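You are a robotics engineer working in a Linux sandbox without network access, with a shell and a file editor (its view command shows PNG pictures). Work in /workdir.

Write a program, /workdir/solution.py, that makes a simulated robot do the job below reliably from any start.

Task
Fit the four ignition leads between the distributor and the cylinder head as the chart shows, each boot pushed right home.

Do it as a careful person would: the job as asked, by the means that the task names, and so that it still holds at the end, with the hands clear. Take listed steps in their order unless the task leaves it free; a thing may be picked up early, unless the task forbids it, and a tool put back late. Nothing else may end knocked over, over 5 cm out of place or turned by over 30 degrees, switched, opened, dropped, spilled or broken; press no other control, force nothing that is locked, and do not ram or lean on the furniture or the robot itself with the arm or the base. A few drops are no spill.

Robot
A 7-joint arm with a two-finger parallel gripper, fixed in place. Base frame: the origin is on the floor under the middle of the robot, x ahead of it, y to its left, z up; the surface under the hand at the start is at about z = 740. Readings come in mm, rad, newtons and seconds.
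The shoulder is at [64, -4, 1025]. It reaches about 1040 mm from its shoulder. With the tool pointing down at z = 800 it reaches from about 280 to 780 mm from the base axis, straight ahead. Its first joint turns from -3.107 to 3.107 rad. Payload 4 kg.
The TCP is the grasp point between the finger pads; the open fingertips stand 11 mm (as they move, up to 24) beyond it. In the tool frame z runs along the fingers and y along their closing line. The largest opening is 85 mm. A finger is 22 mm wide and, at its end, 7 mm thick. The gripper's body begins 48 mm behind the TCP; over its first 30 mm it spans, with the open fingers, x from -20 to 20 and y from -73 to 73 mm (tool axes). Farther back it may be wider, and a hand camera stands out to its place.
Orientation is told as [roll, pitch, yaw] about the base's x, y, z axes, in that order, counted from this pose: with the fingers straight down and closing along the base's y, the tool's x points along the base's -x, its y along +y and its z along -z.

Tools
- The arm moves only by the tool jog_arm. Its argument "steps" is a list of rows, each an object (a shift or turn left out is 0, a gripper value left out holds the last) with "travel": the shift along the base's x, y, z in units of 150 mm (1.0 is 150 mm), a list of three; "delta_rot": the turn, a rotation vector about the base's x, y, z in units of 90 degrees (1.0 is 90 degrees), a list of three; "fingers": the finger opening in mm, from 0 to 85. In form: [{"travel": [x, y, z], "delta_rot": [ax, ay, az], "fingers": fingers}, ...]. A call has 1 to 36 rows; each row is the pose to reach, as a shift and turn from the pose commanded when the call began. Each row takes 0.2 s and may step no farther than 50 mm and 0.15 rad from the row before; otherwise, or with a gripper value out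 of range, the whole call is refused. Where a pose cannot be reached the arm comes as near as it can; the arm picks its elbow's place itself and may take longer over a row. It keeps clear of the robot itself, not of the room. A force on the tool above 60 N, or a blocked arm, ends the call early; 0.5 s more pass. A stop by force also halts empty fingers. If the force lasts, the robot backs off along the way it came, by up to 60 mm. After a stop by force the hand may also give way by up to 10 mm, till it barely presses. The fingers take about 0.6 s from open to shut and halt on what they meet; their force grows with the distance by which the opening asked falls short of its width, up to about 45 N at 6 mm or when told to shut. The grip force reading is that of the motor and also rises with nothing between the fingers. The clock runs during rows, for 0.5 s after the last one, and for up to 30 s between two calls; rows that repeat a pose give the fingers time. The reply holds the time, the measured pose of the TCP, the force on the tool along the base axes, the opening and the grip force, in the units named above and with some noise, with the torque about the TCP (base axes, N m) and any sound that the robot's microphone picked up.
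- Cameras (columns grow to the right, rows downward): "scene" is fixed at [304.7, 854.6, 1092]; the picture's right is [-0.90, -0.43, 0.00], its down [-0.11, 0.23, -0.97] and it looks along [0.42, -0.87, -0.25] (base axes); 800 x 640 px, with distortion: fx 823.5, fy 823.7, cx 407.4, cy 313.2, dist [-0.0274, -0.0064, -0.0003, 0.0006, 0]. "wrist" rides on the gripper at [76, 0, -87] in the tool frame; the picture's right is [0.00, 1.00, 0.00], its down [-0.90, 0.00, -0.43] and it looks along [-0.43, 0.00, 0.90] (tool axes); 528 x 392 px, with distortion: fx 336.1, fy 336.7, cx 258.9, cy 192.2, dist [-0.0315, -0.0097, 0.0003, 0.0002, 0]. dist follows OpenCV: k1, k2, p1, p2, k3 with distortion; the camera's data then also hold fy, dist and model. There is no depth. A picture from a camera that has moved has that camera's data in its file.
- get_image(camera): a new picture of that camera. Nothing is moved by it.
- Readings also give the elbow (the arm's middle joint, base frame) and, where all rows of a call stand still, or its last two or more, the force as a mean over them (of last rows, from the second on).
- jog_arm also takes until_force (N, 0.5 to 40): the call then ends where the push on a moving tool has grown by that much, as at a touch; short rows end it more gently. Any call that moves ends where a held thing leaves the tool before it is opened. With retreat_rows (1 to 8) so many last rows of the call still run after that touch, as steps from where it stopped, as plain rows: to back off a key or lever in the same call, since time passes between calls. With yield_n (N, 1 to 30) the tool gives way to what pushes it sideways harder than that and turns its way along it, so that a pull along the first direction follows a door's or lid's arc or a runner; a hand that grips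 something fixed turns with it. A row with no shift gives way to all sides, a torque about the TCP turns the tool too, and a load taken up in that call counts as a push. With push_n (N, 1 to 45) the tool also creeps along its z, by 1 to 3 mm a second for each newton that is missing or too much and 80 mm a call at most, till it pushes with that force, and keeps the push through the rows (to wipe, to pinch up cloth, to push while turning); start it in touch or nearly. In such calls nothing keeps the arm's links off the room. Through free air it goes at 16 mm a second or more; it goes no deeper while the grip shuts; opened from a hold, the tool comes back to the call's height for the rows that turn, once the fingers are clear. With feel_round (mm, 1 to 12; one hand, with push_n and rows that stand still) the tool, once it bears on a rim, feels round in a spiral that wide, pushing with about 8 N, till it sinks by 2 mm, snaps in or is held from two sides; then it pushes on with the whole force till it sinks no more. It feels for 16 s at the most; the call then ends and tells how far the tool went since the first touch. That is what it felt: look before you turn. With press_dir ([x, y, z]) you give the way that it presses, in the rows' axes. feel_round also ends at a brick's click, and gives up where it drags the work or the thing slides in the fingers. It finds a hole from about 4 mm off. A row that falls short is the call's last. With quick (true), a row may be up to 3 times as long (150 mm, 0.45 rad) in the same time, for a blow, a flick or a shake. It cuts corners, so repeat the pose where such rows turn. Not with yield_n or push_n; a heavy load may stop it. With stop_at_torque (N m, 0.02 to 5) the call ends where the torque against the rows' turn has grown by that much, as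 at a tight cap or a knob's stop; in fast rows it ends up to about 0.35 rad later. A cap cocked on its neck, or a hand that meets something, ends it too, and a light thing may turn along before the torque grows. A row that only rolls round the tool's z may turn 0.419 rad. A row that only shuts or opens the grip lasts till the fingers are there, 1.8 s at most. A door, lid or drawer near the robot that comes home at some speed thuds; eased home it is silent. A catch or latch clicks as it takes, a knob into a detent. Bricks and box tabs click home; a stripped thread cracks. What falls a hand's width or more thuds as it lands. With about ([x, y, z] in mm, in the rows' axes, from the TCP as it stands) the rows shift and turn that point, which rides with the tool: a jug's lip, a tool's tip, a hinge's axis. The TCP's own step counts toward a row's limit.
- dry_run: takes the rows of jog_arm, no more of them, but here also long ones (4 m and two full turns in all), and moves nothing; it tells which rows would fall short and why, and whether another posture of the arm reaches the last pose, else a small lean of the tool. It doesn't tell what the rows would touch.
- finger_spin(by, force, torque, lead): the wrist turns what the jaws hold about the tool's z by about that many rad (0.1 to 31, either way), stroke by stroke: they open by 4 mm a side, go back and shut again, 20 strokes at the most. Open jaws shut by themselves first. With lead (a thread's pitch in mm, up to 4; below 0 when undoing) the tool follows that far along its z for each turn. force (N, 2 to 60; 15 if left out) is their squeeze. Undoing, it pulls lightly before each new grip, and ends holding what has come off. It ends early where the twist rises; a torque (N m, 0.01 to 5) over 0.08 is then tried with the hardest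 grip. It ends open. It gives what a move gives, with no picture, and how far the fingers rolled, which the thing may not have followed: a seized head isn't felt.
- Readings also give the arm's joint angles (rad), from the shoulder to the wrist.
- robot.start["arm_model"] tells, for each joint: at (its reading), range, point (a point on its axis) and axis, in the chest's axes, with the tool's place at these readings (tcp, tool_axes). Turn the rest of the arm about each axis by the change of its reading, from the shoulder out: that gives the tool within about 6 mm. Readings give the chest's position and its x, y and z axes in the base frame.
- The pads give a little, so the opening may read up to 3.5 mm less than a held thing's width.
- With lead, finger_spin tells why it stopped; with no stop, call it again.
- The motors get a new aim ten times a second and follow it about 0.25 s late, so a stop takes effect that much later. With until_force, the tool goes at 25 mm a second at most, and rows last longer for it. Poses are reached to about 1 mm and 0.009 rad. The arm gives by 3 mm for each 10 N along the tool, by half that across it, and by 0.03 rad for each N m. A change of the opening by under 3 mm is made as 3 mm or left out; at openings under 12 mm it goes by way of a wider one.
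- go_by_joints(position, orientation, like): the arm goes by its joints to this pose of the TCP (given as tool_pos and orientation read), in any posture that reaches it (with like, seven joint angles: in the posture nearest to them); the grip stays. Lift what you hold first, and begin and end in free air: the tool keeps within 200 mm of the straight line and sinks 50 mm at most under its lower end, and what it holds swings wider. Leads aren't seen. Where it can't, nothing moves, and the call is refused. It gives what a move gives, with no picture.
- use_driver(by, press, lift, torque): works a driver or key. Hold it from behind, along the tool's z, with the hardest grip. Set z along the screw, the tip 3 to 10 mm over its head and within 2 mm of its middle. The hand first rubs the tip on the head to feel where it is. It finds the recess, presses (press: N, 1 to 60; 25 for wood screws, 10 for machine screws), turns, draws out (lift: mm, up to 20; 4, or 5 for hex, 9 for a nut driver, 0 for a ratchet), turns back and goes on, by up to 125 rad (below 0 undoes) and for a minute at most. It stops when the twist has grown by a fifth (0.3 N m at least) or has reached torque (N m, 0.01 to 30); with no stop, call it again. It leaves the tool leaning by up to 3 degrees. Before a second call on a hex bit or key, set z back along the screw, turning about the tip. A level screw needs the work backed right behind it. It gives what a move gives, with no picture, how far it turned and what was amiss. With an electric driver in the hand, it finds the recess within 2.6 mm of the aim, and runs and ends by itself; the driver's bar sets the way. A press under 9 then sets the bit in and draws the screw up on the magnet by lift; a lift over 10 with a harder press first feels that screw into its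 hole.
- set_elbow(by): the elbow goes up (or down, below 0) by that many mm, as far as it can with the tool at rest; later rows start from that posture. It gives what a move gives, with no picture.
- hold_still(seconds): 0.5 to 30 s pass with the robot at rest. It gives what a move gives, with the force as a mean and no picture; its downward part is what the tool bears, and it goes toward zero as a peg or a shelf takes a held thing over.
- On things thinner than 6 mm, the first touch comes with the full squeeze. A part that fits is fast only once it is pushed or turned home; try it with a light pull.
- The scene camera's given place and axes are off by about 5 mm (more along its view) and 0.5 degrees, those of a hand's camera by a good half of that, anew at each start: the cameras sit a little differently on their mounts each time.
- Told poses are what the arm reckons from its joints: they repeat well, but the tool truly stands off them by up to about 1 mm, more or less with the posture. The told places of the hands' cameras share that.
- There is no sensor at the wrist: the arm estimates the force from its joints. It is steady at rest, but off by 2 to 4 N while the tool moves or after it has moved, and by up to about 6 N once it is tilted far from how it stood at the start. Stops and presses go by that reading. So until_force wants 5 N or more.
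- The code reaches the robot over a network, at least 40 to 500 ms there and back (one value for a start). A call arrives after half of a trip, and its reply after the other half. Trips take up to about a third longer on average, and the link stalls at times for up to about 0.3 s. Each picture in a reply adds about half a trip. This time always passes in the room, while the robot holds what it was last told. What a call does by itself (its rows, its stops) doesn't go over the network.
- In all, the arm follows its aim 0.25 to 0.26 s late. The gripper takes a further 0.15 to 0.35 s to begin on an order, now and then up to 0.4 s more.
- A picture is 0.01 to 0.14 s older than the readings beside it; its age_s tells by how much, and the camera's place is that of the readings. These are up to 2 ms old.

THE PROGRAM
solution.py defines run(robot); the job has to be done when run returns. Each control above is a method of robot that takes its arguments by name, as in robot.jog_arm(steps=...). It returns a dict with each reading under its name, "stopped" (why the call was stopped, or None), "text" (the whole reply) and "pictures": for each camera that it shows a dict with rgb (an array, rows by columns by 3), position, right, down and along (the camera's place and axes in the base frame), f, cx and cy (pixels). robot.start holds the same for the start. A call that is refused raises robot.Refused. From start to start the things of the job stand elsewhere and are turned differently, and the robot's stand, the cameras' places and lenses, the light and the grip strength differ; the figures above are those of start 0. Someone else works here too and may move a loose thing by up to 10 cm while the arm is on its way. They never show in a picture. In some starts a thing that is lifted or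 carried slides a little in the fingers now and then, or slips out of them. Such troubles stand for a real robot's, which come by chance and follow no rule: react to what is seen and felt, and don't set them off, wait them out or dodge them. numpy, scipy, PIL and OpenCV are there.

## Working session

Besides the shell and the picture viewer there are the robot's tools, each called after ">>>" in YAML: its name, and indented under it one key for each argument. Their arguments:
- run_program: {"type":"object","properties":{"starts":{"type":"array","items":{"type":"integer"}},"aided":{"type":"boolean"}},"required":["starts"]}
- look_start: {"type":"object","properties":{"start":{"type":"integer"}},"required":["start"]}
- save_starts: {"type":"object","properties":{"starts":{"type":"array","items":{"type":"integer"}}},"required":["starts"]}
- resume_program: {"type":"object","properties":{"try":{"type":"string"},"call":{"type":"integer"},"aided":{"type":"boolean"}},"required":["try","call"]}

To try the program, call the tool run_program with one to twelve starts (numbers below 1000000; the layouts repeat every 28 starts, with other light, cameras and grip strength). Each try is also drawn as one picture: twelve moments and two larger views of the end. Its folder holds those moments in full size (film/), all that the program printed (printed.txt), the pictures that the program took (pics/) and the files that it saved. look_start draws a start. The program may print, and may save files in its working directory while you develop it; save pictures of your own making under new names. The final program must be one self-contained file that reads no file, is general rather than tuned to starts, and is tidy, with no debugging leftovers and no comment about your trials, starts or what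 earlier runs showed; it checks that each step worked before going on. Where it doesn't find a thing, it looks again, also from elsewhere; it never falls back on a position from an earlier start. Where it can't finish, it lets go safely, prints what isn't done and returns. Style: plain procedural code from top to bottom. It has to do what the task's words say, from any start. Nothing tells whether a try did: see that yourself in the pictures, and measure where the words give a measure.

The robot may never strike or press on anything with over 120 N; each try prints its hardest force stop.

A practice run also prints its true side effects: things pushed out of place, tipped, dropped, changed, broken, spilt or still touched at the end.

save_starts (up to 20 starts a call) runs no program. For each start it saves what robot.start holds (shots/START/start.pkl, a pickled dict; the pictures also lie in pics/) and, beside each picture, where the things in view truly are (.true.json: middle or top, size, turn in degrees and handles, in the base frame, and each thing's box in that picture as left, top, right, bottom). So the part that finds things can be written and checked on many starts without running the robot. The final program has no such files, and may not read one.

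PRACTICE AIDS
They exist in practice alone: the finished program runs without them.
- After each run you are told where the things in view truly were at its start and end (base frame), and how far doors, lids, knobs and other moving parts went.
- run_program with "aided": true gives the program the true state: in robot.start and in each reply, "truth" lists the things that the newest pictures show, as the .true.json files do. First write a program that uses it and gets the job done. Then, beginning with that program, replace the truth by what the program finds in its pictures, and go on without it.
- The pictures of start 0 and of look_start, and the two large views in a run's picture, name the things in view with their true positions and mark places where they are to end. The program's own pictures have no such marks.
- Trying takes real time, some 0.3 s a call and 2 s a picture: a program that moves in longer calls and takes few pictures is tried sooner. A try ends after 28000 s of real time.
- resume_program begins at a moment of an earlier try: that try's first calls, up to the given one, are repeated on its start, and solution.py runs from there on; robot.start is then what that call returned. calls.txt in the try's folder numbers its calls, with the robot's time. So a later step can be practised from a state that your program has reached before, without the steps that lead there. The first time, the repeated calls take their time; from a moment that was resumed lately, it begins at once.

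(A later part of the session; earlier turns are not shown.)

```bash
cd /workdir && sed -n 1,520p solution.py
```

```text
"""Fits four ignition leads between a distributor and a cylinder head, as the chart shows.

Lengths are in mm. A boot is known by its shoulder `at` and the direction `d` of its pin.
A pose is a pair: the place of the TCP and the tool's axes as the columns of a matrix.
"""
import cv2
import numpy as np
from scipy.optimize import least_squares, linear_sum_assignment
from scipy.spatial import ConvexHull
from scipy.spatial.transform import Rotation

UP = np.array([0.0, 0.0, 1.0])
BENCH_Z = 740.0

# The robot.
FINGERS_DOWN = np.diag([-1.0, 1.0, -1.0])
LENS_AT = np.array([76.0, 0.0, -87.0])
LENS_AXES = np.array([[0.0, -0.903, -0.43], [1.0, 0.0, 0.0], [0.0, -0.43, 0.903]])
REST_POSTURE = np.array([0.0, -0.15, 0.0, 1.35, 0.0, 1.3, 0.0])
WIDE, AJAR, NARROW, SHUT = 85.0, 28.0, 21.0, 15.0
HOVER = 21.0

# A lead: its pin, the straight part of its boot, the whole boot, and the cable between the boots.
PIN, BODY, BOOT, CABLE = 14.0, 28.0, 40.0, 250.0

# The engine parts and what stands round them, from the bench under the distributor's middle.
SOCKETS = {'A': (28, 28, 56.4), 'B': (28, -28, 56.4), 'C': (-28, -28, 56.4), 'D': (-28, 28, 56.4),
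           '1': (129, 102, 62.4), '2': (129, 34, 62.4), '3': (129, -34, 62.4), '4': (129, -102, 62.4)}
BLOCKS = np.array([((-143, -1500, -80), (400, 1500, 0)), ((-50, -79, -9), (50, 79, 8)),
                   ((78, -160, -9), (174, 160, 8)), ((86, -131, 0), (166, 131, 62)),
                   ((72, -116, 0), (90, 116, 48)), ((284, -215, 0), (400, 215, 440)),
                   ((300, -1500, 0), (400, 1500, 260))], np.float32)
POSTS = [(0, 0, 55, 56)] + [(x, side * y, 9, 16) for x, y in ((-37, 66), (37, 66), (90, 147), (162, 147))
                            for side in (-1, 1)]

# The layers of a classified picture.
RUBBER, BRASS, BLUE, SHOWN = range(4)

# What is known at present: the last reply, the arm's model, the engine's place, the boots.
S = {}


# ---------------------------------------------------------------- geometry

def unit(v):
    return v / np.linalg.norm(v, axis=-1, keepdims=True)


def length(v):
    return np.linalg.norm(v, axis=-1)


def ramp(v, zero, one):
    return np.clip((v - zero) / (one - zero), 0, 1)


def wrap(degrees):
    return (degrees + 180) % 360 - 180


def bearing(v):
    return np.degrees(np.arctan2(v[..., 1], v[..., 0]))


def spin(degrees):
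    c, s = np.cos(np.radians(degrees)), np.sin(np.radians(degrees))
    return np.array([[c, -s, 0], [s, c, 0], [0, 0, 1]])


def heading(degrees):
    return spin(degrees)[:, 0]


def turned(vector):
    return Rotation.from_rotvec(vector).as_matrix()


def turn_of(R):
    return Rotation.from_matrix(R).as_rotvec()


def turn_onto(a, b):
    """The shortest turn that takes direction a to direction b, as a rotation vector."""
    axis = np.cross(a, b)
    return axis / (length(axis) + 1e-12) * np.arctan2(length(axis), a @ b)


def across(d):
    """Two unit vectors square to the direction(s) d."""
    a = unit(np.cross(d, np.where(np.abs(d[..., 2:]) < 0.9, UP, [1.0, 0, 0])))
    return a, np.cross(d, a)


def on_bench(x, y, z=0.0):
    """A place told from the distributor's foot, in the base frame."""
    return S['origin'] + spin(S['yaw']) @ (x, y, z)


def on_side(point):
    """How far a point is to the left of the distributor."""
    return (point - S['origin']) @ heading(S['yaw'] + 90)


def between(poses, step, turn):
    """The way through the poses, without the first, cut into steps no longer than `step` and `turn`."""
    rows = []
    for (pa, Ra), (pb, Rb) in zip(poses, poses[1:]):
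        swing = turn_of(Rb @ Ra.T)
        n = int(max(1, np.ceil(length(pb - pa) / step), np.ceil(length(swing) / turn)))
        share = np.arange(1, n + 1)[:, None] / n
        rows += zip(pa + (pb - pa) * share, turned(swing * share) @ Ra)
    return rows


def stacked(poses):
    return np.array([p for p, _ in poses]), np.array([R for _, R in poses])


# ---------------------------------------------------------------- pictures

def project(view, P):
    d = P - view['position']
    z = np.maximum(d @ view['along'], 1.0)
    x, y = d @ view['right'] / z, d @ view['down'] / z
    k1, k2, p1, p2, k3 = view['dist']
    r2 = np.minimum(x * x + y * y, 1.5)
    g = 1 + r2 * (k1 + r2 * (k2 + r2 * k3))
    return np.stack([view['f'] * (x * g + 2 * p1 * x * y + p2 * (r2 + 2 * x * x)) + view['cx'],
                     view['fy'] * (y * g + p1 * (r2 + 2 * y * y) + 2 * p2 * x * y) + view['cy']], -1)


def sight_line(view, pixel):
    K = np.array([[view['f'], 0, view['cx']], [0, view['fy'], view['cy']], [0, 0, 1]])
    x, y = cv2.undistortPoints(np.array([[pixel]], float), K, np.array(view['dist'], float)).ravel()
    return unit(x * view['right'] + y * view['down'] + view['along'])


def sample(image, pixels):
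    """The image's values at any array of pixels; zero outside it."""
    flat = pixels.reshape(-1, 2).astype(np.float32)
    grid = np.concatenate([flat, np.zeros((-len(flat) % 1024, 2), np.float32)]).reshape(-1, 1024, 2)
    values = cv2.remap(image, grid, None, cv2.INTER_LINEAR, borderMode=cv2.BORDER_CONSTANT)
    return values.reshape((-1,) + image.shape[2:])[:len(flat)].reshape(pixels.shape[:-1] + image.shape[2:])


def remount(view, mount):
    """The view with its camera shifted and turned on its mount (camera axes; mm, mrad)."""
    A = np.stack([view['right'], view['down'], view['along']], 1)
    B = A @ turned(mount[3:] / 1000)
    return dict(view, position=view['position'] + A @ mount[:3], right=B[:, 0], down=B[:, 1], along=B[:, 2])


def classify(view, width):
    """Maps of how much each pixel looks like rubber, brass and cable, and of where the fingers hide nothing."""
    rgb = cv2.GaussianBlur(view['rgb'], (0, 0), 0.7)
    lens = remount(dict(view, position=LENS_AT, **dict(zip(('right', 'down', 'along'), LENS_AXES.T))), S['mount'])
    shown = np.ones(rgb.shape[:2], np.uint8)
    for corners, _ in finger_parts(width):
        outline = project(lens, np.maximum(corners, (-99, -99, -62))).astype(np.int32)
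        cv2.fillConvexPoly(shown, cv2.convexHull(outline), 0)
    shown = cv2.erode(shown, np.ones((5, 5), np.uint8))
    r, g, b = rgb.transpose(2, 0, 1)
    warm, hue = (r - b) / (r + b + 20), (g - b) / (np.abs(r - b) + 1)
    wood = (shown > 0) & (warm > 0.06) & (warm < 0.32) & (hue > 0.42) & (hue < 1.1) & (r > 60) & (r < 235)
    if wood.sum() > 2000:
        tone = np.median(rgb[wood], axis=0)
        rgb = rgb * (np.array([1.15, 1.0, 0.77]) * tone[1] / tone).astype(np.float32)
    r, g, b = rgb.transpose(2, 0, 1)
    warm, hue = (r - b) / (r + b + 10), (g - b) / (np.abs(r - b) + 1)
    dull = max(100, 0.65 * np.percentile(g, 70))
    rubber = ramp(warm, 0.15, 0.05) * ramp(warm, -0.27, -0.12) * ramp(rgb.max(2), 1.4 * dull, dull)
    brass = ramp(warm, 0.24, 0.40) * ramp(hue, 0.3, 0.42)
    blue = ramp(warm, -0.10, -0.28) * ramp(b - r, 12, 30)
    return (np.dstack([rubber, brass, blue, np.ones_like(blue)]) * shown[..., None]).astype(np.float32)


def cable_ridge(maps):
    """A map that is 1 along the middle of each cable and falls off to its sides, with the map of what is shown."""
    inside = cv2.distanceTransform((maps[..., BLUE] > 0.4).astype(np.uint8), cv2.DIST_L2, 5)
    ridge = np.sqrt(inside / np.maximum(cv2.dilate(inside, np.ones((9, 9))), 1))
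    ridge = 0.85 * cv2.GaussianBlur(ridge, (0, 0), 1.0) + 0.15 * cv2.GaussianBlur(ridge, (0, 0), 4.0)
    return np.dstack([ridge, maps[..., SHOWN]])


def as_view(picture):
    view = dict(picture, rgb=picture['rgb'].astype(np.float32))
    view.update({key: np.array(view[key], float) for key in ('position', 'right', 'down', 'along')})
    return view


def take_view(robot):
    """A classified picture from the wrist camera, once the arm has settled."""
    S['reply'] = robot.hold_still(seconds=0.5)
    reply = robot.get_image(camera='wrist')
    view = remount(as_view(reply['pictures']['wrist']), S['mount'])
    view['maps'] = classify(view, S['reply']['grip_width'])
    view['ridge'] = cable_ridge(view['maps'])
    return view


# ---------------------------------------------------------------- finding the sockets

def redness(rgb):
    return (rgb[..., 0] - rgb[..., 1]) / (rgb[..., 0] + rgb[..., 1] + 40)


def find_engine(view):
    """The best match of the eight sockets in a view: its score, the distributor's foot and the yaw."""
    xs, ys = np.arange(250.0, 1000), np.arange(-500.0, 500)
    X, Y = np.meshgrid(xs, ys, indexing='ij')
    r = np.hypot(*np.meshgrid(np.arange(-14, 15), np.arange(-14, 15)))
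    rings = cv2.GaussianBlur((((r > 5.4) & (r < 9.4)) | (r > 12)).astype(np.float32), (0, 0), 1.0)[2:-2, 2:-2]
    match = {}
    for height in {s[2] for s in SOCKETS.values()}:
        top = sample(redness(view['rgb']), project(view, np.stack([X, Y, np.full_like(X, BENCH_Z + height)], -1)))
        likeness = np.clip(cv2.matchTemplate(top, rings, cv2.TM_CCOEFF_NORMED), 0, 1)
        match[height] = cv2.dilate(np.pad(likeness, 12), np.ones((3, 3)))
    best = (0, None, None)
    for yaw in np.arange(-45.0, 46):
        score = 0
        for s in SOCKETS.values():
            dx, dy, _ = np.rint(spin(yaw) @ s).astype(int)
            score = score + np.roll(match[s[2]], (-dx, -dy), (0, 1)) / len(SOCKETS)
        i, j = np.unravel_index(np.argmax(score), score.shape)
        if score[i, j] > best[0]:
            best = (score[i, j], np.array([xs[i], ys[j], BENCH_Z]), yaw)
    return best


def centre_socket(view, guess, reach):
    """Where on its plane the socket near `guess` shows in a view, and how round it looks there."""
    image = np.dstack([np.sqrt(view['rgb']).mean(2), 12 * redness(view['rgb'])])
    angle = np.linspace(0, 2 * np.pi, 32, endpoint=False)
    for span, pitch, radii in ((reach, 0.5, np.arange(3, 14.1, 1.0)), (0.6, 0.1, np.arange(3, 7.6, 0.5))):
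        shifts = np.arange(-span, span + 1e-6, pitch)
        centres = guess + np.array([(a, b, 0) for a in shifts for b in shifts])
        rings = np.stack([np.outer(radii, np.cos(angle)), np.outer(radii, np.sin(angle)),
                          np.outer(radii > 8, np.full(32, 0.7))], -1)
        slope = np.diff(sample(image, project(view, centres[:, None, None] + rings)), axis=1)
        even = (slope.mean(2) ** 2).sum((1, 2))
        k = np.argmax(even)
        guess = centres[k]
    return guess, even[k] / ((slope[k] ** 2).mean(1).sum() + 1e-6)


def calibrate(views, origin, yaw):
    """Fits the camera's mount and the sockets' places to the views; tells whether enough sockets agreed."""
    local = np.array(list(SOCKETS.values()), float)
    on_head = np.array([name.isdigit() for name in SOCKETS])

    def places(x):
        return origin + x[6:9] + (local + np.outer(on_head, x[10:13])) @ spin(yaw + x[9]).T

    def misfit(x, seen):
        cameras, P = [remount(v, x[:6]) for v in views], places(x)
        errors = [(project(cameras[i], P[j]) - pixel) * mm / 0.4 for i, j, pixel, mm in seen]
        return np.concatenate(errors + [x[:3] / 3, x[3:6] / 5, [x[8] / 1.5], x[10:] / 3])

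    x = np.zeros(13)
    for reach in (8.0, 2.5):
        seen = []
        for i, view in enumerate(remount(v, x[:6]) for v in views):
            for j, guess in enumerate(places(x)):
                centre, roundness = centre_socket(view, guess, reach)
                if roundness > 0.6:
                    seen.append((i, j, project(view, centre), length(centre - view['position']) / view['f']))
        x = least_squares(misfit, x, loss='soft_l1', args=(seen,)).x
    agreed = (length(misfit(x, seen)[:2 * len(seen)].reshape(-1, 2)) < 3).sum()
    if agreed >= 16:
        S.update(mount=x[:6], origin=origin + (x[6], x[7], 0), yaw=yaw + x[9], sockets=dict(zip(SOCKETS, places(x))))
    return agreed >= 16


# ---------------------------------------------------------------- reading the chart

def glyph_shape(mask):
    """A character's mask at a common size, as a vector for correlation."""
    x, y, w, h = cv2.boundingRect(mask.astype(np.uint8))
    square = cv2.getRectSubPix(mask.astype(np.float32), (h + 2, h + 2), (x + (w - 1) / 2, y + (h - 1) / 2))
    shape = cv2.GaussianBlur(cv2.resize(square, (24, 24), interpolation=cv2.INTER_AREA), (0, 0), 1.2).ravel()
    return unit(shape - shape.mean())


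def name_glyphs(masks, characters):
    """Which of the characters each mask shows, and the worst likeness among them."""
    patterns = [cv2.putText(np.zeros((120, 120), np.uint8), c, (25, 95), cv2.FONT_HERSHEY_SIMPLEX, 3, 255, 13) > 127
                for c in characters]
    likeness = np.array([[glyph_shape(mask) @ glyph_shape(pattern) for pattern in patterns] for mask in masks])
    rows, columns = linear_sum_assignment(-likeness)
    return [characters[j] for j in columns], likeness[rows, columns].min()


def chart_in(view):
    """The cylinder that the chart's lines join to each letter; None if the view doesn't show it clearly."""
    z, y = np.mgrid[440:0:-1, 215:-215:-1]
    sheet = sample(view['rgb'], project(view, S['origin'] + np.stack([0 * y + 290, y, z], -1) @ spin(S['yaw']).T))
    paper = cv2.dilate(sheet, np.ones((71, 71))) + 1
    r, g, b = (sheet / paper).transpose(2, 0, 1)
    count, label, stats, middles = cv2.connectedComponentsWithStats((g > 0.58).astype(np.uint8), connectivity=4)
    glyphs = sorted((i for i in range(1, count) if 12 < stats[i, 2] < 42 and 24 < stats[i, 3] < 42 and stats[i, 4] > 150
                     and (r - g)[cv2.dilate((label == i).astype(np.uint8), np.ones((9, 9))) > 0].mean() > 0.06),
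                    key=lambda i: middles[i, 0])
    if len(glyphs) != 8:
        return None
    letters, letters_like = name_glyphs([label == i for i in glyphs[:4]], 'ABCD')
    digits, digits_like = name_glyphs([label == i for i in glyphs[4:]], '1234')
    places = stats[glyphs, :2] + stats[glyphs, 2:4] / 2
    blue = cv2.dilate((b - r > 0.12).astype(np.float32), np.ones((9, 9)))
    joined = np.array([[sample(blue, np.linspace(start + (35, 0), end - (35, 0), 40)).mean() for end in places[4:]]
                       for start in places[:4]])
    rows, columns = linear_sum_assignment(-joined)
    if min(letters_like, digits_like) < 0.45 or joined[rows, columns].min() < 0.75:
        return None
    return {letters[i]: digits[j] for i, j in zip(rows, columns)}


# ---------------------------------------------------------------- finding boots and cables

def boot_score(views, at, d, needed=2.0):
    """How well boots (rows of `at` and `d`) match the views, from 0 to 1; full marks take `needed` views."""
    spots = np.array([(s, t) for s in (-6, -16, -26) for t in (-4.5, 4.5)]
                     + [(-34, 0), (6, 0), (11, 0), (-44, 0), (-47, 0)]
                     + [(s, t) for s in (-5, -18, -32) for t in (-11.5, 11.5)])
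    total = weight = 0
    for v in views:
        side = np.cross(d, unit(at - v['position']))
        sine = length(side)
        side = side / (sine[:, None] + 1e-9)
        m = sample(v['maps'], project(v, at[:, None] + spots[:, :1] * d[:, None] + spots[:, 1:] * side[:, None]))
        ends = (m[:, 7:9, BRASS].mean(1) + 0.15) * (m[:, 9:11, BLUE].mean(1) + 0.15) / 1.15 ** 2
        fit = m[:, :7, RUBBER].mean(1) ** 2 * np.sqrt(ends) * (1 - 0.6 * m[:, 11:, RUBBER].mean(1))
        w = ramp(m[:, :11, SHOWN].mean(1), 0.8, 1.0) * ramp(sine, 0.25, 0.55) * in_sight(v, (at - 15 * d).mean(0))
        total, weight = total + w * fit, weight + w
    return total / np.maximum(weight, needed)


def boot_outline(view, at, d):
    """Points on a boot's outline in a view: their places, outward directions and what lies inside."""
    back = unit(view['position'] - at)
    n = unit(np.cross(d, back))
    near, ahead = np.cross(n, d), np.cross(back, n)
    toward = d @ back > 0
    points = []
    for side in (-n, n):
        points += [(at + s * d + np.interp(s, (-BOOT, -BODY), (4.4, 7.7)) * side, side, RUBBER)
                   for s in np.arange(-37, -1, 3.0)]
        points += [(at + s * d + 4.2 * side, side, BRASS) for s in (5, 8, 11)]
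    ends = [(at, 4.2 if toward else 7.7, ahead, RUBBER), (at - BOOT * d, 4.4 if toward else 3.0, -ahead, RUBBER),
            (at + (PIN - 1.5) * d + 1.4 * ahead, -2.8 if toward else 2.8, ahead, BRASS)]
    for centre, radius, outward, kind in ends:
        points += [(centre + t * n + radius * np.sqrt(1 - (t / radius) ** 2) * near, outward, kind)
                   for t in (-2, -0.7, 0.7, 2)]
    return [np.array(column) for column in zip(*points)]


def rough_edges(view, P, N, kind, span):
    """How far outside the outline's points their kind of stuff ends in a view, and how clearly."""
    offsets = np.arange(-span - 1, span + 1.01, 0.25)
    m = sample(view['maps'], project(view, P[:, None] + offsets[:, None] * N[:, None]))
    line = m[np.arange(len(P)), :, kind]
    drop = line[:, :-8] - line[:, 8:]
    top = drop.max(1, keepdims=True)
    peak = np.abs(np.arange(drop.shape[1]) - drop.argmax(1)[:, None]) <= 8
    w = np.clip(drop - 0.6 * top, 0, None) * peak + 1e-9
    return w @ offsets[4:-4] / w.sum(1), ramp(top[:, 0], 0.25, 0.7) * (m[..., SHOWN].min(1) > 0.9)


def fine_edges(view, P, N):
    """How far outside the outline's points the colour is half way from inside to outside, and how clearly."""
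    reach = 2.2 * length(P.mean(0) - view['position']) / view['f']
    gap = np.zeros(len(P))
    for _ in range(3):
        offsets = gap[:, None] + np.linspace(-reach, reach, 13)
        line = sample(view['rgb'], project(view, P[:, None] + offsets[..., None] * N[:, None]))
        inner, outer = line[:, :2].mean(1, keepdims=True), line[:, -2:].mean(1, keepdims=True)
        contrast = length(inner - outer)
        inside = np.clip(((line - outer) * (inner - outer)).sum(2) / (contrast ** 2 + 1e-6), 0, 1)
        gap = gap + (inside.mean(1) - 0.5) * 2 * reach
    return gap, ramp(contrast[:, 0], 10, 45) * (np.abs(gap) < 1.5)


def fit_boot(views, at, d, doubt=(30.0, 1.0), spans=(3.5, 2.5, 1.5, 1.5)):
    """Fits a boot's outline to the edges in the views; `doubt` (mm, rad) is how far off the guess may be."""
    at0, d0 = at, d
    views = [v for v in views if length(np.cross(d, unit(at - v['position']))) > 0.35 and in_sight(v, at - 15 * d)]
    for span in spans if views else ():
        a, b = across(d)
        rows, gaps, weights = [], [], []
        for v in views:
            P, N, kind = boot_outline(v, at, d)
            gap, clear = rough_edges(v, P, N, kind, span)
            if span < 2:
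                gap, sharp = fine_edges(v, P, N)
                clear = clear * sharp
            s = (P - at) @ d
            rows.append(np.column_stack([N, s * (N @ a), s * (N @ b), kind == RUBBER, kind == BRASS]))
            gaps.append(gap)
            weights.append(clear * np.where(kind == BRASS, 0.6, 1) * 200 / max(length(at - v['position']), 150))
        A, y, w = np.concatenate(rows), np.concatenate(gaps), np.concatenate(weights)
        prior = np.diag(1 / np.array([doubt[0]] * 3 + [doubt[1]] * 2 + [0.4, 0.4]))
        pull = prior @ np.r_[at0 - at, (d0 - d) @ a, (d0 - d) @ b, 0, 0]
        x = np.zeros(7)
        for tolerance in (3.0, 1.0, 0.6, 0.5):
            k = w / np.sqrt(1 + ((A @ x - y) / tolerance) ** 2)
            x = np.linalg.lstsq(np.vstack([A * k[:, None], prior]), np.r_[y * k, pull], rcond=None)[0]
        at, d = at + x[:3], unit(d + x[3] * a + x[4] * b)
    sunk = BENCH_Z + 6.5 - at[2]
    return at + sunk * (0 < sunk < 5) * UP, d


def outline_match(view, at, d):
    """The share of a boot's outline that lies on clear edges in a view."""
    gap, clear = rough_edges(view, *boot_outline(view, at, d), 2.5)
    return (clear * (np.abs(gap) < 2)).mean()


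def find_pins(views):
    """Places where brass next to rubber shows in more than one view."""
    pins = []
    for v in views:
        brass = cv2.morphologyEx((v['maps'][..., BRASS] > 0.5).astype(np.uint8), cv2.MORPH_CLOSE, np.ones((3, 3)))
        rubber = cv2.morphologyEx((v['maps'][..., RUBBER] > 0.5).astype(np.uint8), cv2.MORPH_OPEN, np.ones((5, 5)))
        _, label, stats, middles = cv2.connectedComponentsWithStats(brass)
        for i in np.unique(label[cv2.dilate(rubber, np.ones((9, 9))) > 0]):
            if i == 0 or not 8 < stats[i, cv2.CC_STAT_AREA] < 2000:
                continue
            P = v['position'] + np.arange(80, 750, 2.5)[:, None] * sight_line(v, middles[i])
            P = P[(P[:, 2] > BENCH_Z - 80) & (P[:, 2] < BENCH_Z + 200) & (solid_gap(P) > -6)]
            if len(P) < 3:
                continue
            agree = sum(sample(u['maps'], project(u, P))[:, BRASS] for u in views if u is not v)
            agree = np.convolve(agree, [1 / 3] * 3, 'same')
            for _ in range(2):
                j = np.argmax(agree)
                if agree[j] > 0.4 and all(length(P[j] - pin) > 3 for pin in pins):
                    pins.append(P[j])
                agree[max(j - 6, 0):j + 7] = 0
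    return pins


def all_directions():
    k = np.arange(700) + 0.5
    z = 1 - 2 * k / len(k)
    return np.stack([np.sqrt(1 - z * z) * np.cos(k * 2.39996), np.sqrt(1 - z * z) * np.sin(k * 2.39996), z], 1)


def best_boot(views, at, d, least):
    """The best of many guesses at a loose boot, fitted to the views; None if it scores under `least`."""
    score = boot_score(views, at, d)
    j = np.argmax(score)
    if score[j] < least:
        return None
    at, d = fit_boot(views, at[j], d[j], (10.0, 0.5))
    return {'at': at, 'd': d, 'socket': None, 'mate': None, 'score': boot_score(views, at[None], d[None])[0]}


def find_boots(views):
    """The loose boots whose pins the views show, best first; one may be listed twice."""
    directions = all_directions()
    found = [best_boot(views, pin - 7.5 * directions, directions, 0.3) for pin in find_pins(views)]
    return sorted([b for b in found if b and b['score'] > 0.45], key=lambda b: -b['score'])


def is_new(boot, boots):
    return all(length(middle(boot) - middle(b)) > 11 for b in boots)


def middle(boot):
    return boot['at'] - 15 * boot['d']


def tail(boot):
    return boot['at'] - BOOT * boot['d']


def both_ends(boot):
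    return [boot, boot['mate']] if boot['mate'] else [boot]


def trace_cable(views, boot, others, homing):
    """Follows the cable from a boot's tail through space, drawn toward the others' tails if `homing`.

    Gives the cable's points as far as it is seen, and its ways to other boots as (cost, points, boot, other).
    """
    step = 5.0
    bends = np.array([(0, 0)] + [(r * np.cos(a + r * 9), r * np.sin(a + r * 9))
                                 for r, n in ((0.1, 6), (0.22, 8), (0.4, 10)) for a in np.arange(n) * 2 * np.pi / n])
    paths, heads, cost, seen = tail(boot)[None, None], -boot['d'][None], np.zeros(1), np.ones((1, 1))
    links = []
    for n in range(1, int((CABLE + 20) / step)):
        a, b = across(heads)
        h = unit(heads[:, None] + bends[:, :1] * a[:, None] + bends[:, 1:] * b[:, None])
        P = paths[:, -1:] + step * h
        m = np.array([sample(v['ridge'], project(v, P)) * in_sight(v, P[0, 0]) for v in views])
        good = ((m[..., 0] * m[..., 1]).sum(0) + 0.25) / (m[..., 1].sum(0) + 0.5)
        total = (cost[:, None] + 1 - good + 1.5 * (bends ** 2).sum(1)
                 + 0.3 * ramp(P[..., 2], BENCH_Z + 2, BENCH_Z - 2)).ravel()
        astray = np.min([length(P - tail(o)) for o in others], 0).ravel() + n * step - CABLE if homing else 0
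        order = np.argsort(total + 0.3 * np.maximum(astray, 0))[:2500]
        cell = np.floor(np.concatenate([P / 1.5, h / 0.2], 2).reshape(-1, 6)[order]) @ (997 ** 0.5) ** np.arange(6)
        order = order[np.sort(np.unique(cell, return_index=True)[1])[:250]]
        parent = order // len(bends)
        paths = np.concatenate([paths[parent], P.reshape(-1, 1, 3)[order]], 1)
        seen = np.concatenate([seen[parent], good.reshape(-1, 1)[order]], 1)
        heads, cost = h.reshape(-1, 3)[order], total[order]
        for other in others if n * step > CABLE - 25 else ():
            there = np.flatnonzero((length(paths[:, -1] - tail(other)) < 5) & (heads @ other['d'] > 0.6))
            if len(there) and cost[there[0]] / n < 0.5:
                links.append(((cost[there[0]] + 0.1 * abs(n * step - CABLE)) / n, paths[there[0]], boot, other))
    return paths[0][:np.argmax(np.cumsum(seen[0] - 0.55)) + 1], links


def boot_at_end(views, cable):
    """The boot at the end of a cable that was followed all the way, even with its pin hidden; or None."""
    if length(np.diff(cable, axis=0)).sum() < CABLE - 30:
        return None
    directions = all_directions()
    directions = directions[directions @ unit(cable[-3] - cable[-7]) > 0.5]
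    at = (cable[-6:, None] + BOOT * directions).reshape(-1, 3)
    return best_boot(views, at, np.tile(directions, (6, 1)), 0.03)
```

>>> run_program:
  starts: [200,201,202,203,204,205,206,207,208,209,210,211]
  aided: false

```text
start 200: the program ran to its end; ended at 1140 s after 593 calls; force stops 0; side effects: none; picture: runs/025_start200/film.png
truly, at the start (base frame, mm): ignition lead middle [677.0, 111.0, 750.0]; ignition lead boot middle [545.0, 77.0, 748.0], turned 95.0 degrees; ignition lead boot middle [809.0, 103.0, 748.0], turned 96.0 degrees; ignition lead middle [628.0, 270.0, 744.0]; ignition lead boot middle [505.0, 217.0, 747.0], turned 103.0 degrees; ignition lead boot middle [762.0, 276.0, 747.0], turned 103.0 degrees; ignition lead middle [640.0, -245.0, 744.0]; ignition lead boot middle [508.0, -219.0, 747.0], turned 89.0 degrees; ignition lead boot middle [772.0, -222.0, 747.0], turned 89.0 degrees; ignition lead middle [704.0, -381.0, 744.0]; ignition lead boot middle [570.0, -365.0, 747.0], turned 93.0 degrees; ignition lead boot middle [834.0, -349.0, 747.0], turned 93.0 degrees
truly, at the end (base frame, mm): ignition lead middle [642.0, -106.0, 868.0]; ignition lead boot middle [724.0, -142.0, 815.0], turned 47.0 degrees; ignition lead boot middle [567.0, -68.0, 809.0], turned -123.0 degrees; ignition lead middle [698.0, 14.0, 863.0]; ignition lead boot middle [724.0, 62.0, 815.0], turned -111.0 degrees; ignition lead boot middle [623.0, -12.0, 809.0], turned -53.0 degrees; ignition lead middle [673.0, -91.0, 851.0]; ignition lead boot middle [622.0, -68.0, 809.0], turned 50.0 degrees; ignition lead boot middle [724.0, -74.0, 815.0], turned -112.0 degrees; ignition lead middle [649.0, 11.0, 869.0]; ignition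 lead boot middle [724.0, -6.0, 815.0], turned 159.0 degrees; ignition lead boot middle [567.0, -12.0, 809.0], turned 99.0 degrees
Lead A-1 is fitted.
Lead B-3 is fitted.
Lead C-4 is fitted.
Lead D-2 is fitted.

start 201: the program ran to its end; ended at 1059 s after 596 calls; force stops 0; side effects: none; picture: runs/025_start201/film.png
truly, at the start (base frame, mm): ignition lead middle [705.0, 94.0, 753.0]; ignition lead boot middle [568.0, 111.0, 747.0], turned 73.0 degrees; ignition lead boot middle [820.0, 33.0, 747.0], turned 72.0 degrees; ignition lead middle [677.0, 280.0, 744.0]; ignition lead boot middle [543.0, 280.0, 747.0], turned 79.0 degrees; ignition lead boot middle [802.0, 232.0, 747.0], turned 79.0 degrees; ignition lead middle [689.0, -270.0, 744.0]; ignition lead boot middle [558.0, -239.0, 747.0], turned 87.0 degrees; ignition lead boot middle [822.0, -252.0, 747.0], turned 87.0 degrees; ignition lead middle [688.0, -392.0, 744.0]; ignition lead boot middle [560.0, -349.0, 747.0], turned 82.0 degrees; ignition lead boot middle [822.0, -386.0, 747.0], turned 82.0 degrees
truly, at the end (base frame, mm): ignition lead middle [647.0, 41.0, 870.0]; ignition lead boot middle [623.0, -12.0, 809.0], turned 82.0 degrees; ignition lead boot middle [724.0, 62.0, 815.0], turned 165.0 degrees; ignition lead middle [657.0, -94.0, 876.0]; ignition lead boot middle [724.0, -74.0, 815.0], turned 98.0 degrees; ignition lead boot middle [622.0, -68.0, 809.0], turned -129.0 degrees; ignition lead middle [641.0, -26.0, 862.0]; ignition lead boot middle [567.0, -12.0, 809.0], turned -21.0 degrees; ignition lead boot middle [724.0, -6.0, 815.0], turned -121.0 degrees; ignition lead middle [656.0, -95.0, 859.0]; ignition lead boot middle [567.0,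 -68.0, 809.0], turned 53.0 degrees; ignition lead boot middle [724.0, -142.0, 815.0], turned -157.0 degrees
Lead A-1 is fitted.
Lead B-3 is fitted.
Lead C-4 is fitted.
Lead D-2 is fitted.

start 202: the program ran to its end; ended at 1217 s after 649 calls; force stops 0; side effects: none; picture: runs/025_start202/film.png
truly, at the start (base frame, mm): ignition lead middle [636.0, 282.0, 744.0]; ignition lead boot middle [513.0, 230.0, 747.0], turned 103.0 degrees; ignition lead boot middle [770.0, 288.0, 747.0], turned 103.0 degrees; ignition lead middle [698.0, 406.0, 744.0]; ignition lead boot middle [565.0, 421.0, 747.0], turned 73.0 degrees; ignition lead boot middle [818.0, 345.0, 747.0], turned 73.0 degrees; ignition lead middle [671.0, -95.0, 744.0]; ignition lead boot middle [550.0, -34.0, 747.0], turned 74.0 degrees; ignition lead boot middle [804.0, -109.0, 747.0], turned 74.0 degrees; ignition lead middle [684.0, -194.0, 744.0]; ignition lead boot middle [552.0, -169.0, 747.0], turned 90.0 degrees; ignition lead boot middle [816.0, -170.0, 747.0], turned 90.0 degrees
truly, at the end (base frame, mm): ignition lead middle [640.0, 36.0, 866.0]; ignition lead boot middle [724.0, 8.0, 815.0], turned 57.0 degrees; ignition lead boot middle [567.0, 82.0, 809.0], turned -142.0 degrees; ignition lead middle [696.0, 165.0, 869.0]; ignition lead boot middle [724.0, 212.0, 815.0], turned -119.0 degrees; ignition lead boot middle [623.0, 138.0, 809.0], turned -37.0 degrees; ignition lead middle [641.0, 122.0, 863.0]; ignition lead boot middle [567.0, 138.0, 809.0], turned -7.0 degrees; ignition lead boot middle [724.0, 144.0, 815.0], turned -112.0 degrees; ignition lead middle [690.0, 102.0, 871.0]; ignition lead boot middle [623.0, 82.0, 809.0], turned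 68.0 degrees; ignition lead boot middle [724.0, 76.0, 815.0], turned -106.0 degrees
Lead A-1 is fitted.
Lead B-3 is fitted.
Lead C-4 is fitted.
Lead D-2 is fitted.

start 203: the program ran to its end; ended at 1037 s after 595 calls; force stops 0; side effects: none; picture: runs/025_start203/film.png
truly, at the start (base frame, mm): ignition lead middle [639.0, 318.0, 744.0]; ignition lead boot middle [520.0, 258.0, 747.0], turned 107.0 degrees; ignition lead boot middle [773.0, 333.0, 747.0], turned 107.0 degrees; ignition lead middle [627.0, 412.0, 744.0]; ignition lead boot middle [494.0, 396.0, 747.0], turned 86.0 degrees; ignition lead boot middle [757.0, 379.0, 747.0], turned 86.0 degrees; ignition lead middle [656.0, -108.0, 744.0]; ignition lead boot middle [524.0, -80.0, 747.0], turned 89.0 degrees; ignition lead boot middle [788.0, -86.0, 747.0], turned 89.0 degrees; ignition lead middle [713.0, -213.0, 744.0]; ignition lead boot middle [578.0, -204.0, 747.0], turned 97.0 degrees; ignition lead boot middle [840.0, -172.0, 747.0], turned 97.0 degrees
truly, at the end (base frame, mm): ignition lead middle [696.0, 164.0, 864.0]; ignition lead boot middle [724.0, 212.0, 815.0], turned -128.0 degrees; ignition lead boot middle [623.0, 138.0, 809.0], turned -54.0 degrees; ignition lead middle [637.0, 32.0, 865.0]; ignition lead boot middle [724.0, 8.0, 815.0], turned 72.0 degrees; ignition lead boot middle [567.0, 82.0, 809.0], turned -173.0 degrees; ignition lead middle [684.0, 109.0, 869.0]; ignition lead boot middle [623.0, 82.0, 809.0], turned 68.0 degrees; ignition lead boot middle [724.0, 76.0, 815.0], turned -104.0 degrees; ignition lead middle [652.0, 159.0, 870.0]; ignition lead boot middle [724.0, 144.0, 815.0], turned 160.0 degrees; ignition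 lead boot middle [567.0, 138.0, 809.0], turned 99.0 degrees
Lead A-1 is fitted.
Lead B-3 is fitted.
Lead C-4 is fitted.
Lead D-2 is fitted.

start 204: the program ran to its end; ended at 1083 s after 595 calls; force stops 0; side effects: none; picture: runs/025_start204/film.png
truly, at the start (base frame, mm): ignition lead middle [657.0, 260.0, 744.0]; ignition lead boot middle [525.0, 235.0, 747.0], turned 91.0 degrees; ignition lead boot middle [789.0, 238.0, 747.0], turned 91.0 degrees; ignition lead middle [680.0, 329.0, 744.0]; ignition lead boot middle [551.0, 295.0, 747.0], turned 94.0 degrees; ignition lead boot middle [814.0, 315.0, 747.0], turned 94.0 degrees; ignition lead middle [672.0, -173.0, 744.0]; ignition lead boot middle [543.0, -137.0, 747.0], turned 85.0 degrees; ignition lead boot middle [806.0, -159.0, 747.0], turned 85.0 degrees; ignition lead middle [707.0, -292.0, 744.0]; ignition lead boot middle [573.0, -297.0, 747.0], turned 103.0 degrees; ignition lead boot middle [830.0, -238.0, 747.0], turned 103.0 degrees
truly, at the end (base frame, mm): ignition lead middle [641.0, -64.0, 865.0]; ignition lead boot middle [724.0, -92.0, 815.0], turned 57.0 degrees; ignition lead boot middle [567.0, -18.0, 809.0], turned -143.0 degrees; ignition lead middle [694.0, 61.0, 875.0]; ignition lead boot middle [724.0, 112.0, 815.0], turned -124.0 degrees; ignition lead boot middle [623.0, 38.0, 809.0], turned -39.0 degrees; ignition lead middle [640.0, 21.0, 865.0]; ignition lead boot middle [567.0, 38.0, 809.0], turned -37.0 degrees; ignition lead boot middle [724.0, 44.0, 815.0], turned -99.0 degrees; ignition lead middle [682.0, -6.0, 843.0]; ignition lead boot middle [623.0, -18.0, 809.0], turned 53.0 degrees; ignition lead boot middle [724.0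, -24.0, 815.0], turned -118.0 degrees
Lead A-1 is fitted.
Lead B-3 is fitted.
Lead C-4 is fitted.
Lead D-2 is fitted.

start 205: the program ran to its end; ended at 1060 s after 590 calls; force stops 0; side effects: none; picture: runs/025_start205/film.png
truly, at the start (base frame, mm): ignition lead middle [660.0, 188.0, 744.0]; ignition lead boot middle [540.0, 128.0, 747.0], turned 106.0 degrees; ignition lead boot middle [793.0, 202.0, 747.0], turned 106.0 degrees; ignition lead middle [645.0, 276.0, 744.0]; ignition lead boot middle [515.0, 243.0, 747.0], turned 94.0 degrees; ignition lead boot middle [779.0, 260.0, 747.0], turned 94.0 degrees; ignition lead middle [675.0, -238.0, 744.0]; ignition lead boot middle [544.0, -203.0, 747.0], turned 85.0 degrees; ignition lead boot middle [808.0, -224.0, 747.0], turned 85.0 degrees; ignition lead middle [698.0, -343.0, 744.0]; ignition lead boot middle [564.0, -345.0, 747.0], turned 101.0 degrees; ignition lead boot middle [823.0, -294.0, 747.0], turned 101.0 degrees
truly, at the end (base frame, mm): ignition lead middle [651.0, 92.0, 871.0]; ignition lead boot middle [623.0, 37.0, 809.0], turned 67.0 degrees; ignition lead boot middle [724.0, 112.0, 815.0], turned 161.0 degrees; ignition lead middle [662.0, -43.0, 869.0]; ignition lead boot middle [724.0, -24.0, 815.0], turned 70.0 degrees; ignition lead boot middle [622.0, -18.0, 809.0], turned -130.0 degrees; ignition lead middle [640.0, 22.0, 864.0]; ignition lead boot middle [567.0, 38.0, 809.0], turned -37.0 degrees; ignition lead boot middle [724.0, 44.0, 815.0], turned -106.0 degrees; ignition lead middle [654.0, -46.0, 857.0]; ignition lead boot middle [567.0, -18.0, 809.0], turned 53.0 degrees; ignition lead boot middle [724.0, -92.0, 815.0], turned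 -138.0 degrees
Lead A-1 is fitted.
Lead B-3 is fitted.
Lead C-4 is fitted.
Lead D-2 is fitted.

start 206: the program ran to its end; ended at 1083 s after 578 calls; force stops 0; side effects: none; picture: runs/025_start206/film.png
truly, at the start (base frame, mm): ignition lead middle [618.0, 131.0, 745.0]; ignition lead boot middle [496.0, 68.0, 747.0], turned 104.0 degrees; ignition lead boot middle [753.0, 152.0, 747.0], turned 109.0 degrees; ignition lead middle [598.0, 306.0, 744.0]; ignition lead boot middle [479.0, 247.0, 747.0], turned 106.0 degrees; ignition lead boot middle [732.0, 320.0, 747.0], turned 106.0 degrees; ignition lead middle [650.0, -207.0, 748.0]; ignition lead boot middle [516.0, -193.0, 748.0], turned 94.0 degrees; ignition lead boot middle [779.0, -173.0, 748.0], turned 88.0 degrees; ignition lead middle [617.0, -375.0, 744.0]; ignition lead boot middle [482.0, -376.0, 747.0], turned 101.0 degrees; ignition lead boot middle [741.0, -326.0, 747.0], turned 101.0 degrees
truly, at the end (base frame, mm): ignition lead middle [590.0, -118.0, 872.0]; ignition lead boot middle [674.0, -142.0, 815.0], turned 70.0 degrees; ignition lead boot middle [517.0, -68.0, 809.0], turned -128.0 degrees; ignition lead middle [646.0, 14.0, 864.0]; ignition lead boot middle [674.0, 62.0, 815.0], turned -116.0 degrees; ignition lead boot middle [573.0, -12.0, 809.0], turned -38.0 degrees; ignition lead middle [599.0, 14.0, 871.0]; ignition lead boot middle [674.0, -6.0, 815.0], turned -170.0 degrees; ignition lead boot middle [517.0, -12.0, 809.0], turned 92.0 degrees; ignition lead middle [633.0, -49.0, 849.0]; ignition lead boot middle [573.0, -68.0, 809.0], turned 53.0 degrees; ignition lead boot middle [674.0, -74.0, 815.0], turned -123.0 degrees
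Lead A-1 is fitted.
Lead B-3 is fitted.
Lead C-4 is fitted.
Lead D-2 is fitted.

start 207: the program ran to its end; ended at 1093 s after 585 calls; force stops 0; side effects: none; picture: runs/025_start207/film.png
truly, at the start (base frame, mm): ignition lead middle [646.0, 210.0, 744.0]; ignition lead boot middle [530.0, 143.0, 747.0], turned 110.0 degrees; ignition lead boot middle [778.0, 232.0, 747.0], turned 110.0 degrees; ignition lead middle [695.0, 317.0, 744.0]; ignition lead boot middle [562.0, 303.0, 747.0], turned 86.0 degrees; ignition lead boot middle [825.0, 283.0, 747.0], turned 86.0 degrees; ignition lead middle [624.0, -193.0, 744.0]; ignition lead boot middle [493.0, -162.0, 747.0], turned 87.0 degrees; ignition lead middle [662.0, -318.0, 744.0]; ignition lead boot middle [528.0, -318.0, 747.0], turned 101.0 degrees; ignition lead boot middle [787.0, -270.0, 747.0], turned 101.0 degrees
truly, at the end (base frame, mm): ignition lead middle [696.0, 63.0, 863.0]; ignition lead boot middle [724.0, 112.0, 815.0], turned -128.0 degrees; ignition lead boot middle [623.0, 38.0, 809.0], turned -52.0 degrees; ignition lead middle [641.0, -64.0, 864.0]; ignition lead boot middle [724.0, -92.0, 815.0], turned 54.0 degrees; ignition lead boot middle [567.0, -18.0, 809.0], turned -142.0 degrees; ignition lead middle [684.0, -9.0, 843.0]; ignition lead boot middle [623.0, -18.0, 809.0], turned 53.0 degrees; ignition lead boot middle [724.0, -24.0, 815.0], turned -120.0 degrees; ignition lead middle [650.0, 60.0, 869.0]; ignition lead boot middle [724.0, 44.0, 815.0], turned 160.0 degrees; ignition lead boot middle [567.0, 38.0, 809.0], turned 98.0 degrees
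Lead A-1 is fitted.
Lead B-3 is fitted.
Lead C-4 is fitted.
Lead D-2 is fitted.

start 208: the program ran to its end; ended at 1241 s after 615 calls; force stops 0; side effects: none; picture: runs/025_start208/film.png
truly, at the start (base frame, mm): ignition lead middle [709.0, 151.0, 744.0]; ignition lead boot middle [594.0, 82.0, 747.0], turned 110.0 degrees; ignition lead boot middle [842.0, 174.0, 747.0], turned 110.0 degrees; ignition lead middle [701.0, 260.0, 744.0]; ignition lead boot middle [573.0, 222.0, 747.0], turned 96.0 degrees; ignition lead boot middle [835.0, 251.0, 747.0], turned 96.0 degrees; ignition lead middle [684.0, -205.0, 749.0]; ignition lead boot middle [555.0, -163.0, 748.0], turned 82.0 degrees; ignition lead boot middle [816.0, -202.0, 748.0], turned 79.0 degrees; ignition lead middle [675.0, -361.0, 744.0]; ignition lead boot middle [544.0, -328.0, 747.0], turned 87.0 degrees; ignition lead boot middle [808.0, -343.0, 747.0], turned 87.0 degrees
truly, at the end (base frame, mm): ignition lead middle [696.0, 14.0, 865.0]; ignition lead boot middle [724.0, 62.0, 815.0], turned -122.0 degrees; ignition lead boot middle [623.0, -12.0, 809.0], turned -53.0 degrees; ignition lead middle [640.0, -115.0, 871.0]; ignition lead boot middle [724.0, -142.0, 815.0], turned 61.0 degrees; ignition lead boot middle [567.0, -68.0, 809.0], turned -142.0 degrees; ignition lead middle [661.0, -97.0, 868.0]; ignition lead boot middle [622.0, -68.0, 809.0], turned 51.0 degrees; ignition lead boot middle [724.0, -74.0, 815.0], turned -125.0 degrees; ignition lead middle [650.0, 10.0, 870.0]; ignition lead boot middle [724.0, -6.0, 815.0], turned 159.0 degrees; ignition lead boot middle [567.0, -12.0, 809.0], turned 98.0 degrees
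Lead A-1 is fitted.
Lead B-3 is fitted.
Lead C-4 is fitted.
Lead D-2 is fitted.

start 209: the program ran to its end; ended at 1474 s after 721 calls; force stops 0; side effects: none; picture: runs/025_start209/film.png
truly, at the start (base frame, mm): ignition lead middle [624.0, 128.0, 749.0]; ignition lead boot middle [492.0, 92.0, 748.0], turned 97.0 degrees; ignition lead boot middle [759.0, 129.0, 748.0], turned 99.0 degrees; ignition lead middle [672.0, 307.0, 744.0]; ignition lead boot middle [552.0, 248.0, 747.0], turned 106.0 degrees; ignition lead boot middle [806.0, 320.0, 747.0], turned 106.0 degrees; ignition lead middle [657.0, -169.0, 753.0]; ignition lead boot middle [518.0, -178.0, 747.0], turned 104.0 degrees; ignition lead boot middle [774.0, -113.0, 747.0], turned 104.0 degrees; ignition lead middle [642.0, -326.0, 744.0]; ignition lead boot middle [508.0, -307.0, 747.0], turned 92.0 degrees; ignition lead boot middle [772.0, -296.0, 747.0], turned 92.0 degrees
truly, at the end (base frame, mm): ignition lead middle [583.0, -119.0, 866.0]; ignition lead boot middle [674.0, -142.0, 815.0], turned 66.0 degrees; ignition lead boot middle [517.0, -68.0, 809.0], turned -157.0 degrees; ignition lead middle [646.0, 15.0, 863.0]; ignition lead boot middle [674.0, 62.0, 815.0], turned -112.0 degrees; ignition lead boot middle [573.0, -12.0, 809.0], turned -38.0 degrees; ignition lead middle [614.0, -97.0, 856.0]; ignition lead boot middle [573.0, -68.0, 809.0], turned 50.0 degrees; ignition lead boot middle [674.0, -74.0, 815.0], turned -115.0 degrees; ignition lead middle [599.0, 11.0, 869.0]; ignition lead boot middle [674.0, -6.0, 815.0], turned 159.0 degrees; ignition lead boot middle [517.0, -12.0, 809.0], turned 98.0 degrees
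Lead A-1 is fitted.
Lead B-3 is fitted.
Lead C-4 is fitted.
Lead D-2 is fitted.

start 210: the program ran to its end; ended at 1117 s after 588 calls; force stops 0; side effects: none; picture: runs/025_start210/film.png
truly, at the start (base frame, mm): ignition lead middle [528.0, 181.0, 744.0]; ignition lead boot middle [405.0, 129.0, 747.0], turned 102.0 degrees; ignition lead boot middle [663.0, 186.0, 747.0], turned 102.0 degrees; ignition lead middle [535.0, 265.0, 744.0]; ignition lead boot middle [403.0, 240.0, 747.0], turned 90.0 degrees; ignition lead boot middle [667.0, 241.0, 747.0], turned 90.0 degrees; ignition lead middle [577.0, -231.0, 744.0]; ignition lead boot middle [457.0, -171.0, 747.0], turned 74.0 degrees; ignition lead boot middle [711.0, -243.0, 747.0], turned 74.0 degrees; ignition lead middle [566.0, -315.0, 744.0]; ignition lead boot middle [434.0, -293.0, 747.0], turned 91.0 degrees; ignition lead boot middle [698.0, -287.0, 747.0], turned 91.0 degrees
truly, at the end (base frame, mm): ignition lead middle [551.0, 43.0, 872.0]; ignition lead boot middle [523.0, -12.0, 809.0], turned 67.0 degrees; ignition lead boot middle [624.0, 62.0, 815.0], turned 150.0 degrees; ignition lead middle [539.0, -116.0, 868.0]; ignition lead boot middle [624.0, -142.0, 815.0], turned 72.0 degrees; ignition lead boot middle [467.0, -68.0, 809.0], turned -128.0 degrees; ignition lead middle [540.0, -30.0, 866.0]; ignition lead boot middle [467.0, -12.0, 809.0], turned -37.0 degrees; ignition lead boot middle [624.0, -6.0, 815.0], turned -83.0 degrees; ignition lead middle [577.0, -84.0, 843.0]; ignition lead boot middle [523.0, -68.0, 809.0], turned 52.0 degrees; ignition lead boot middle [624.0, -74.0, 815.0], turned -115.0 degrees
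Lead A-1 is fitted.
Lead B-3 is fitted.
Lead C-4 is fitted.
Lead D-2 is fitted.

start 211: the program ran to its end; ended at 1034 s after 592 calls; force stops 0; side effects: none; picture: runs/025_start211/film.png
truly, at the start (base frame, mm): ignition lead middle [714.0, 238.0, 753.0]; ignition lead boot middle [579.0, 273.0, 747.0], turned 65.0 degrees; ignition lead boot middle [819.0, 162.0, 747.0], turned 64.0 degrees; ignition lead middle [686.0, 282.0, 744.0]; ignition lead boot middle [570.0, 216.0, 747.0], turned 109.0 degrees; ignition lead boot middle [819.0, 303.0, 747.0], turned 109.0 degrees; ignition lead middle [695.0, -40.0, 749.0]; ignition lead boot middle [557.0, -41.0, 748.0], turned 101.0 degrees; ignition lead boot middle [816.0, 11.0, 748.0], turned 99.0 degrees; ignition lead middle [645.0, -216.0, 744.0]; ignition lead boot middle [524.0, -158.0, 747.0], turned 75.0 degrees; ignition lead boot middle [779.0, -227.0, 747.0], turned 75.0 degrees
truly, at the end (base frame, mm): ignition lead middle [647.0, 188.0, 869.0]; ignition lead boot middle [623.0, 137.0, 809.0], turned 67.0 degrees; ignition lead boot middle [724.0, 212.0, 815.0], turned -179.0 degrees; ignition lead middle [655.0, 59.0, 860.0]; ignition lead boot middle [724.0, 8.0, 815.0], turned 68.0 degrees; ignition lead boot middle [567.0, 82.0, 809.0], turned -112.0 degrees; ignition lead middle [633.0, 119.0, 858.0]; ignition lead boot middle [567.0, 138.0, 809.0], turned -18.0 degrees; ignition lead boot middle [724.0, 144.0, 815.0], turned -124.0 degrees; ignition lead middle [685.0, 109.0, 869.0]; ignition lead boot middle [623.0, 82.0, 809.0], turned 69.0 degrees; ignition lead boot middle [724.0, 76.0, 815.0], turned -110.0 degrees
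Lead A-1 is fitted.
Lead B-3 is fitted.
Lead C-4 is fitted.
Lead D-2 is fitted.
```

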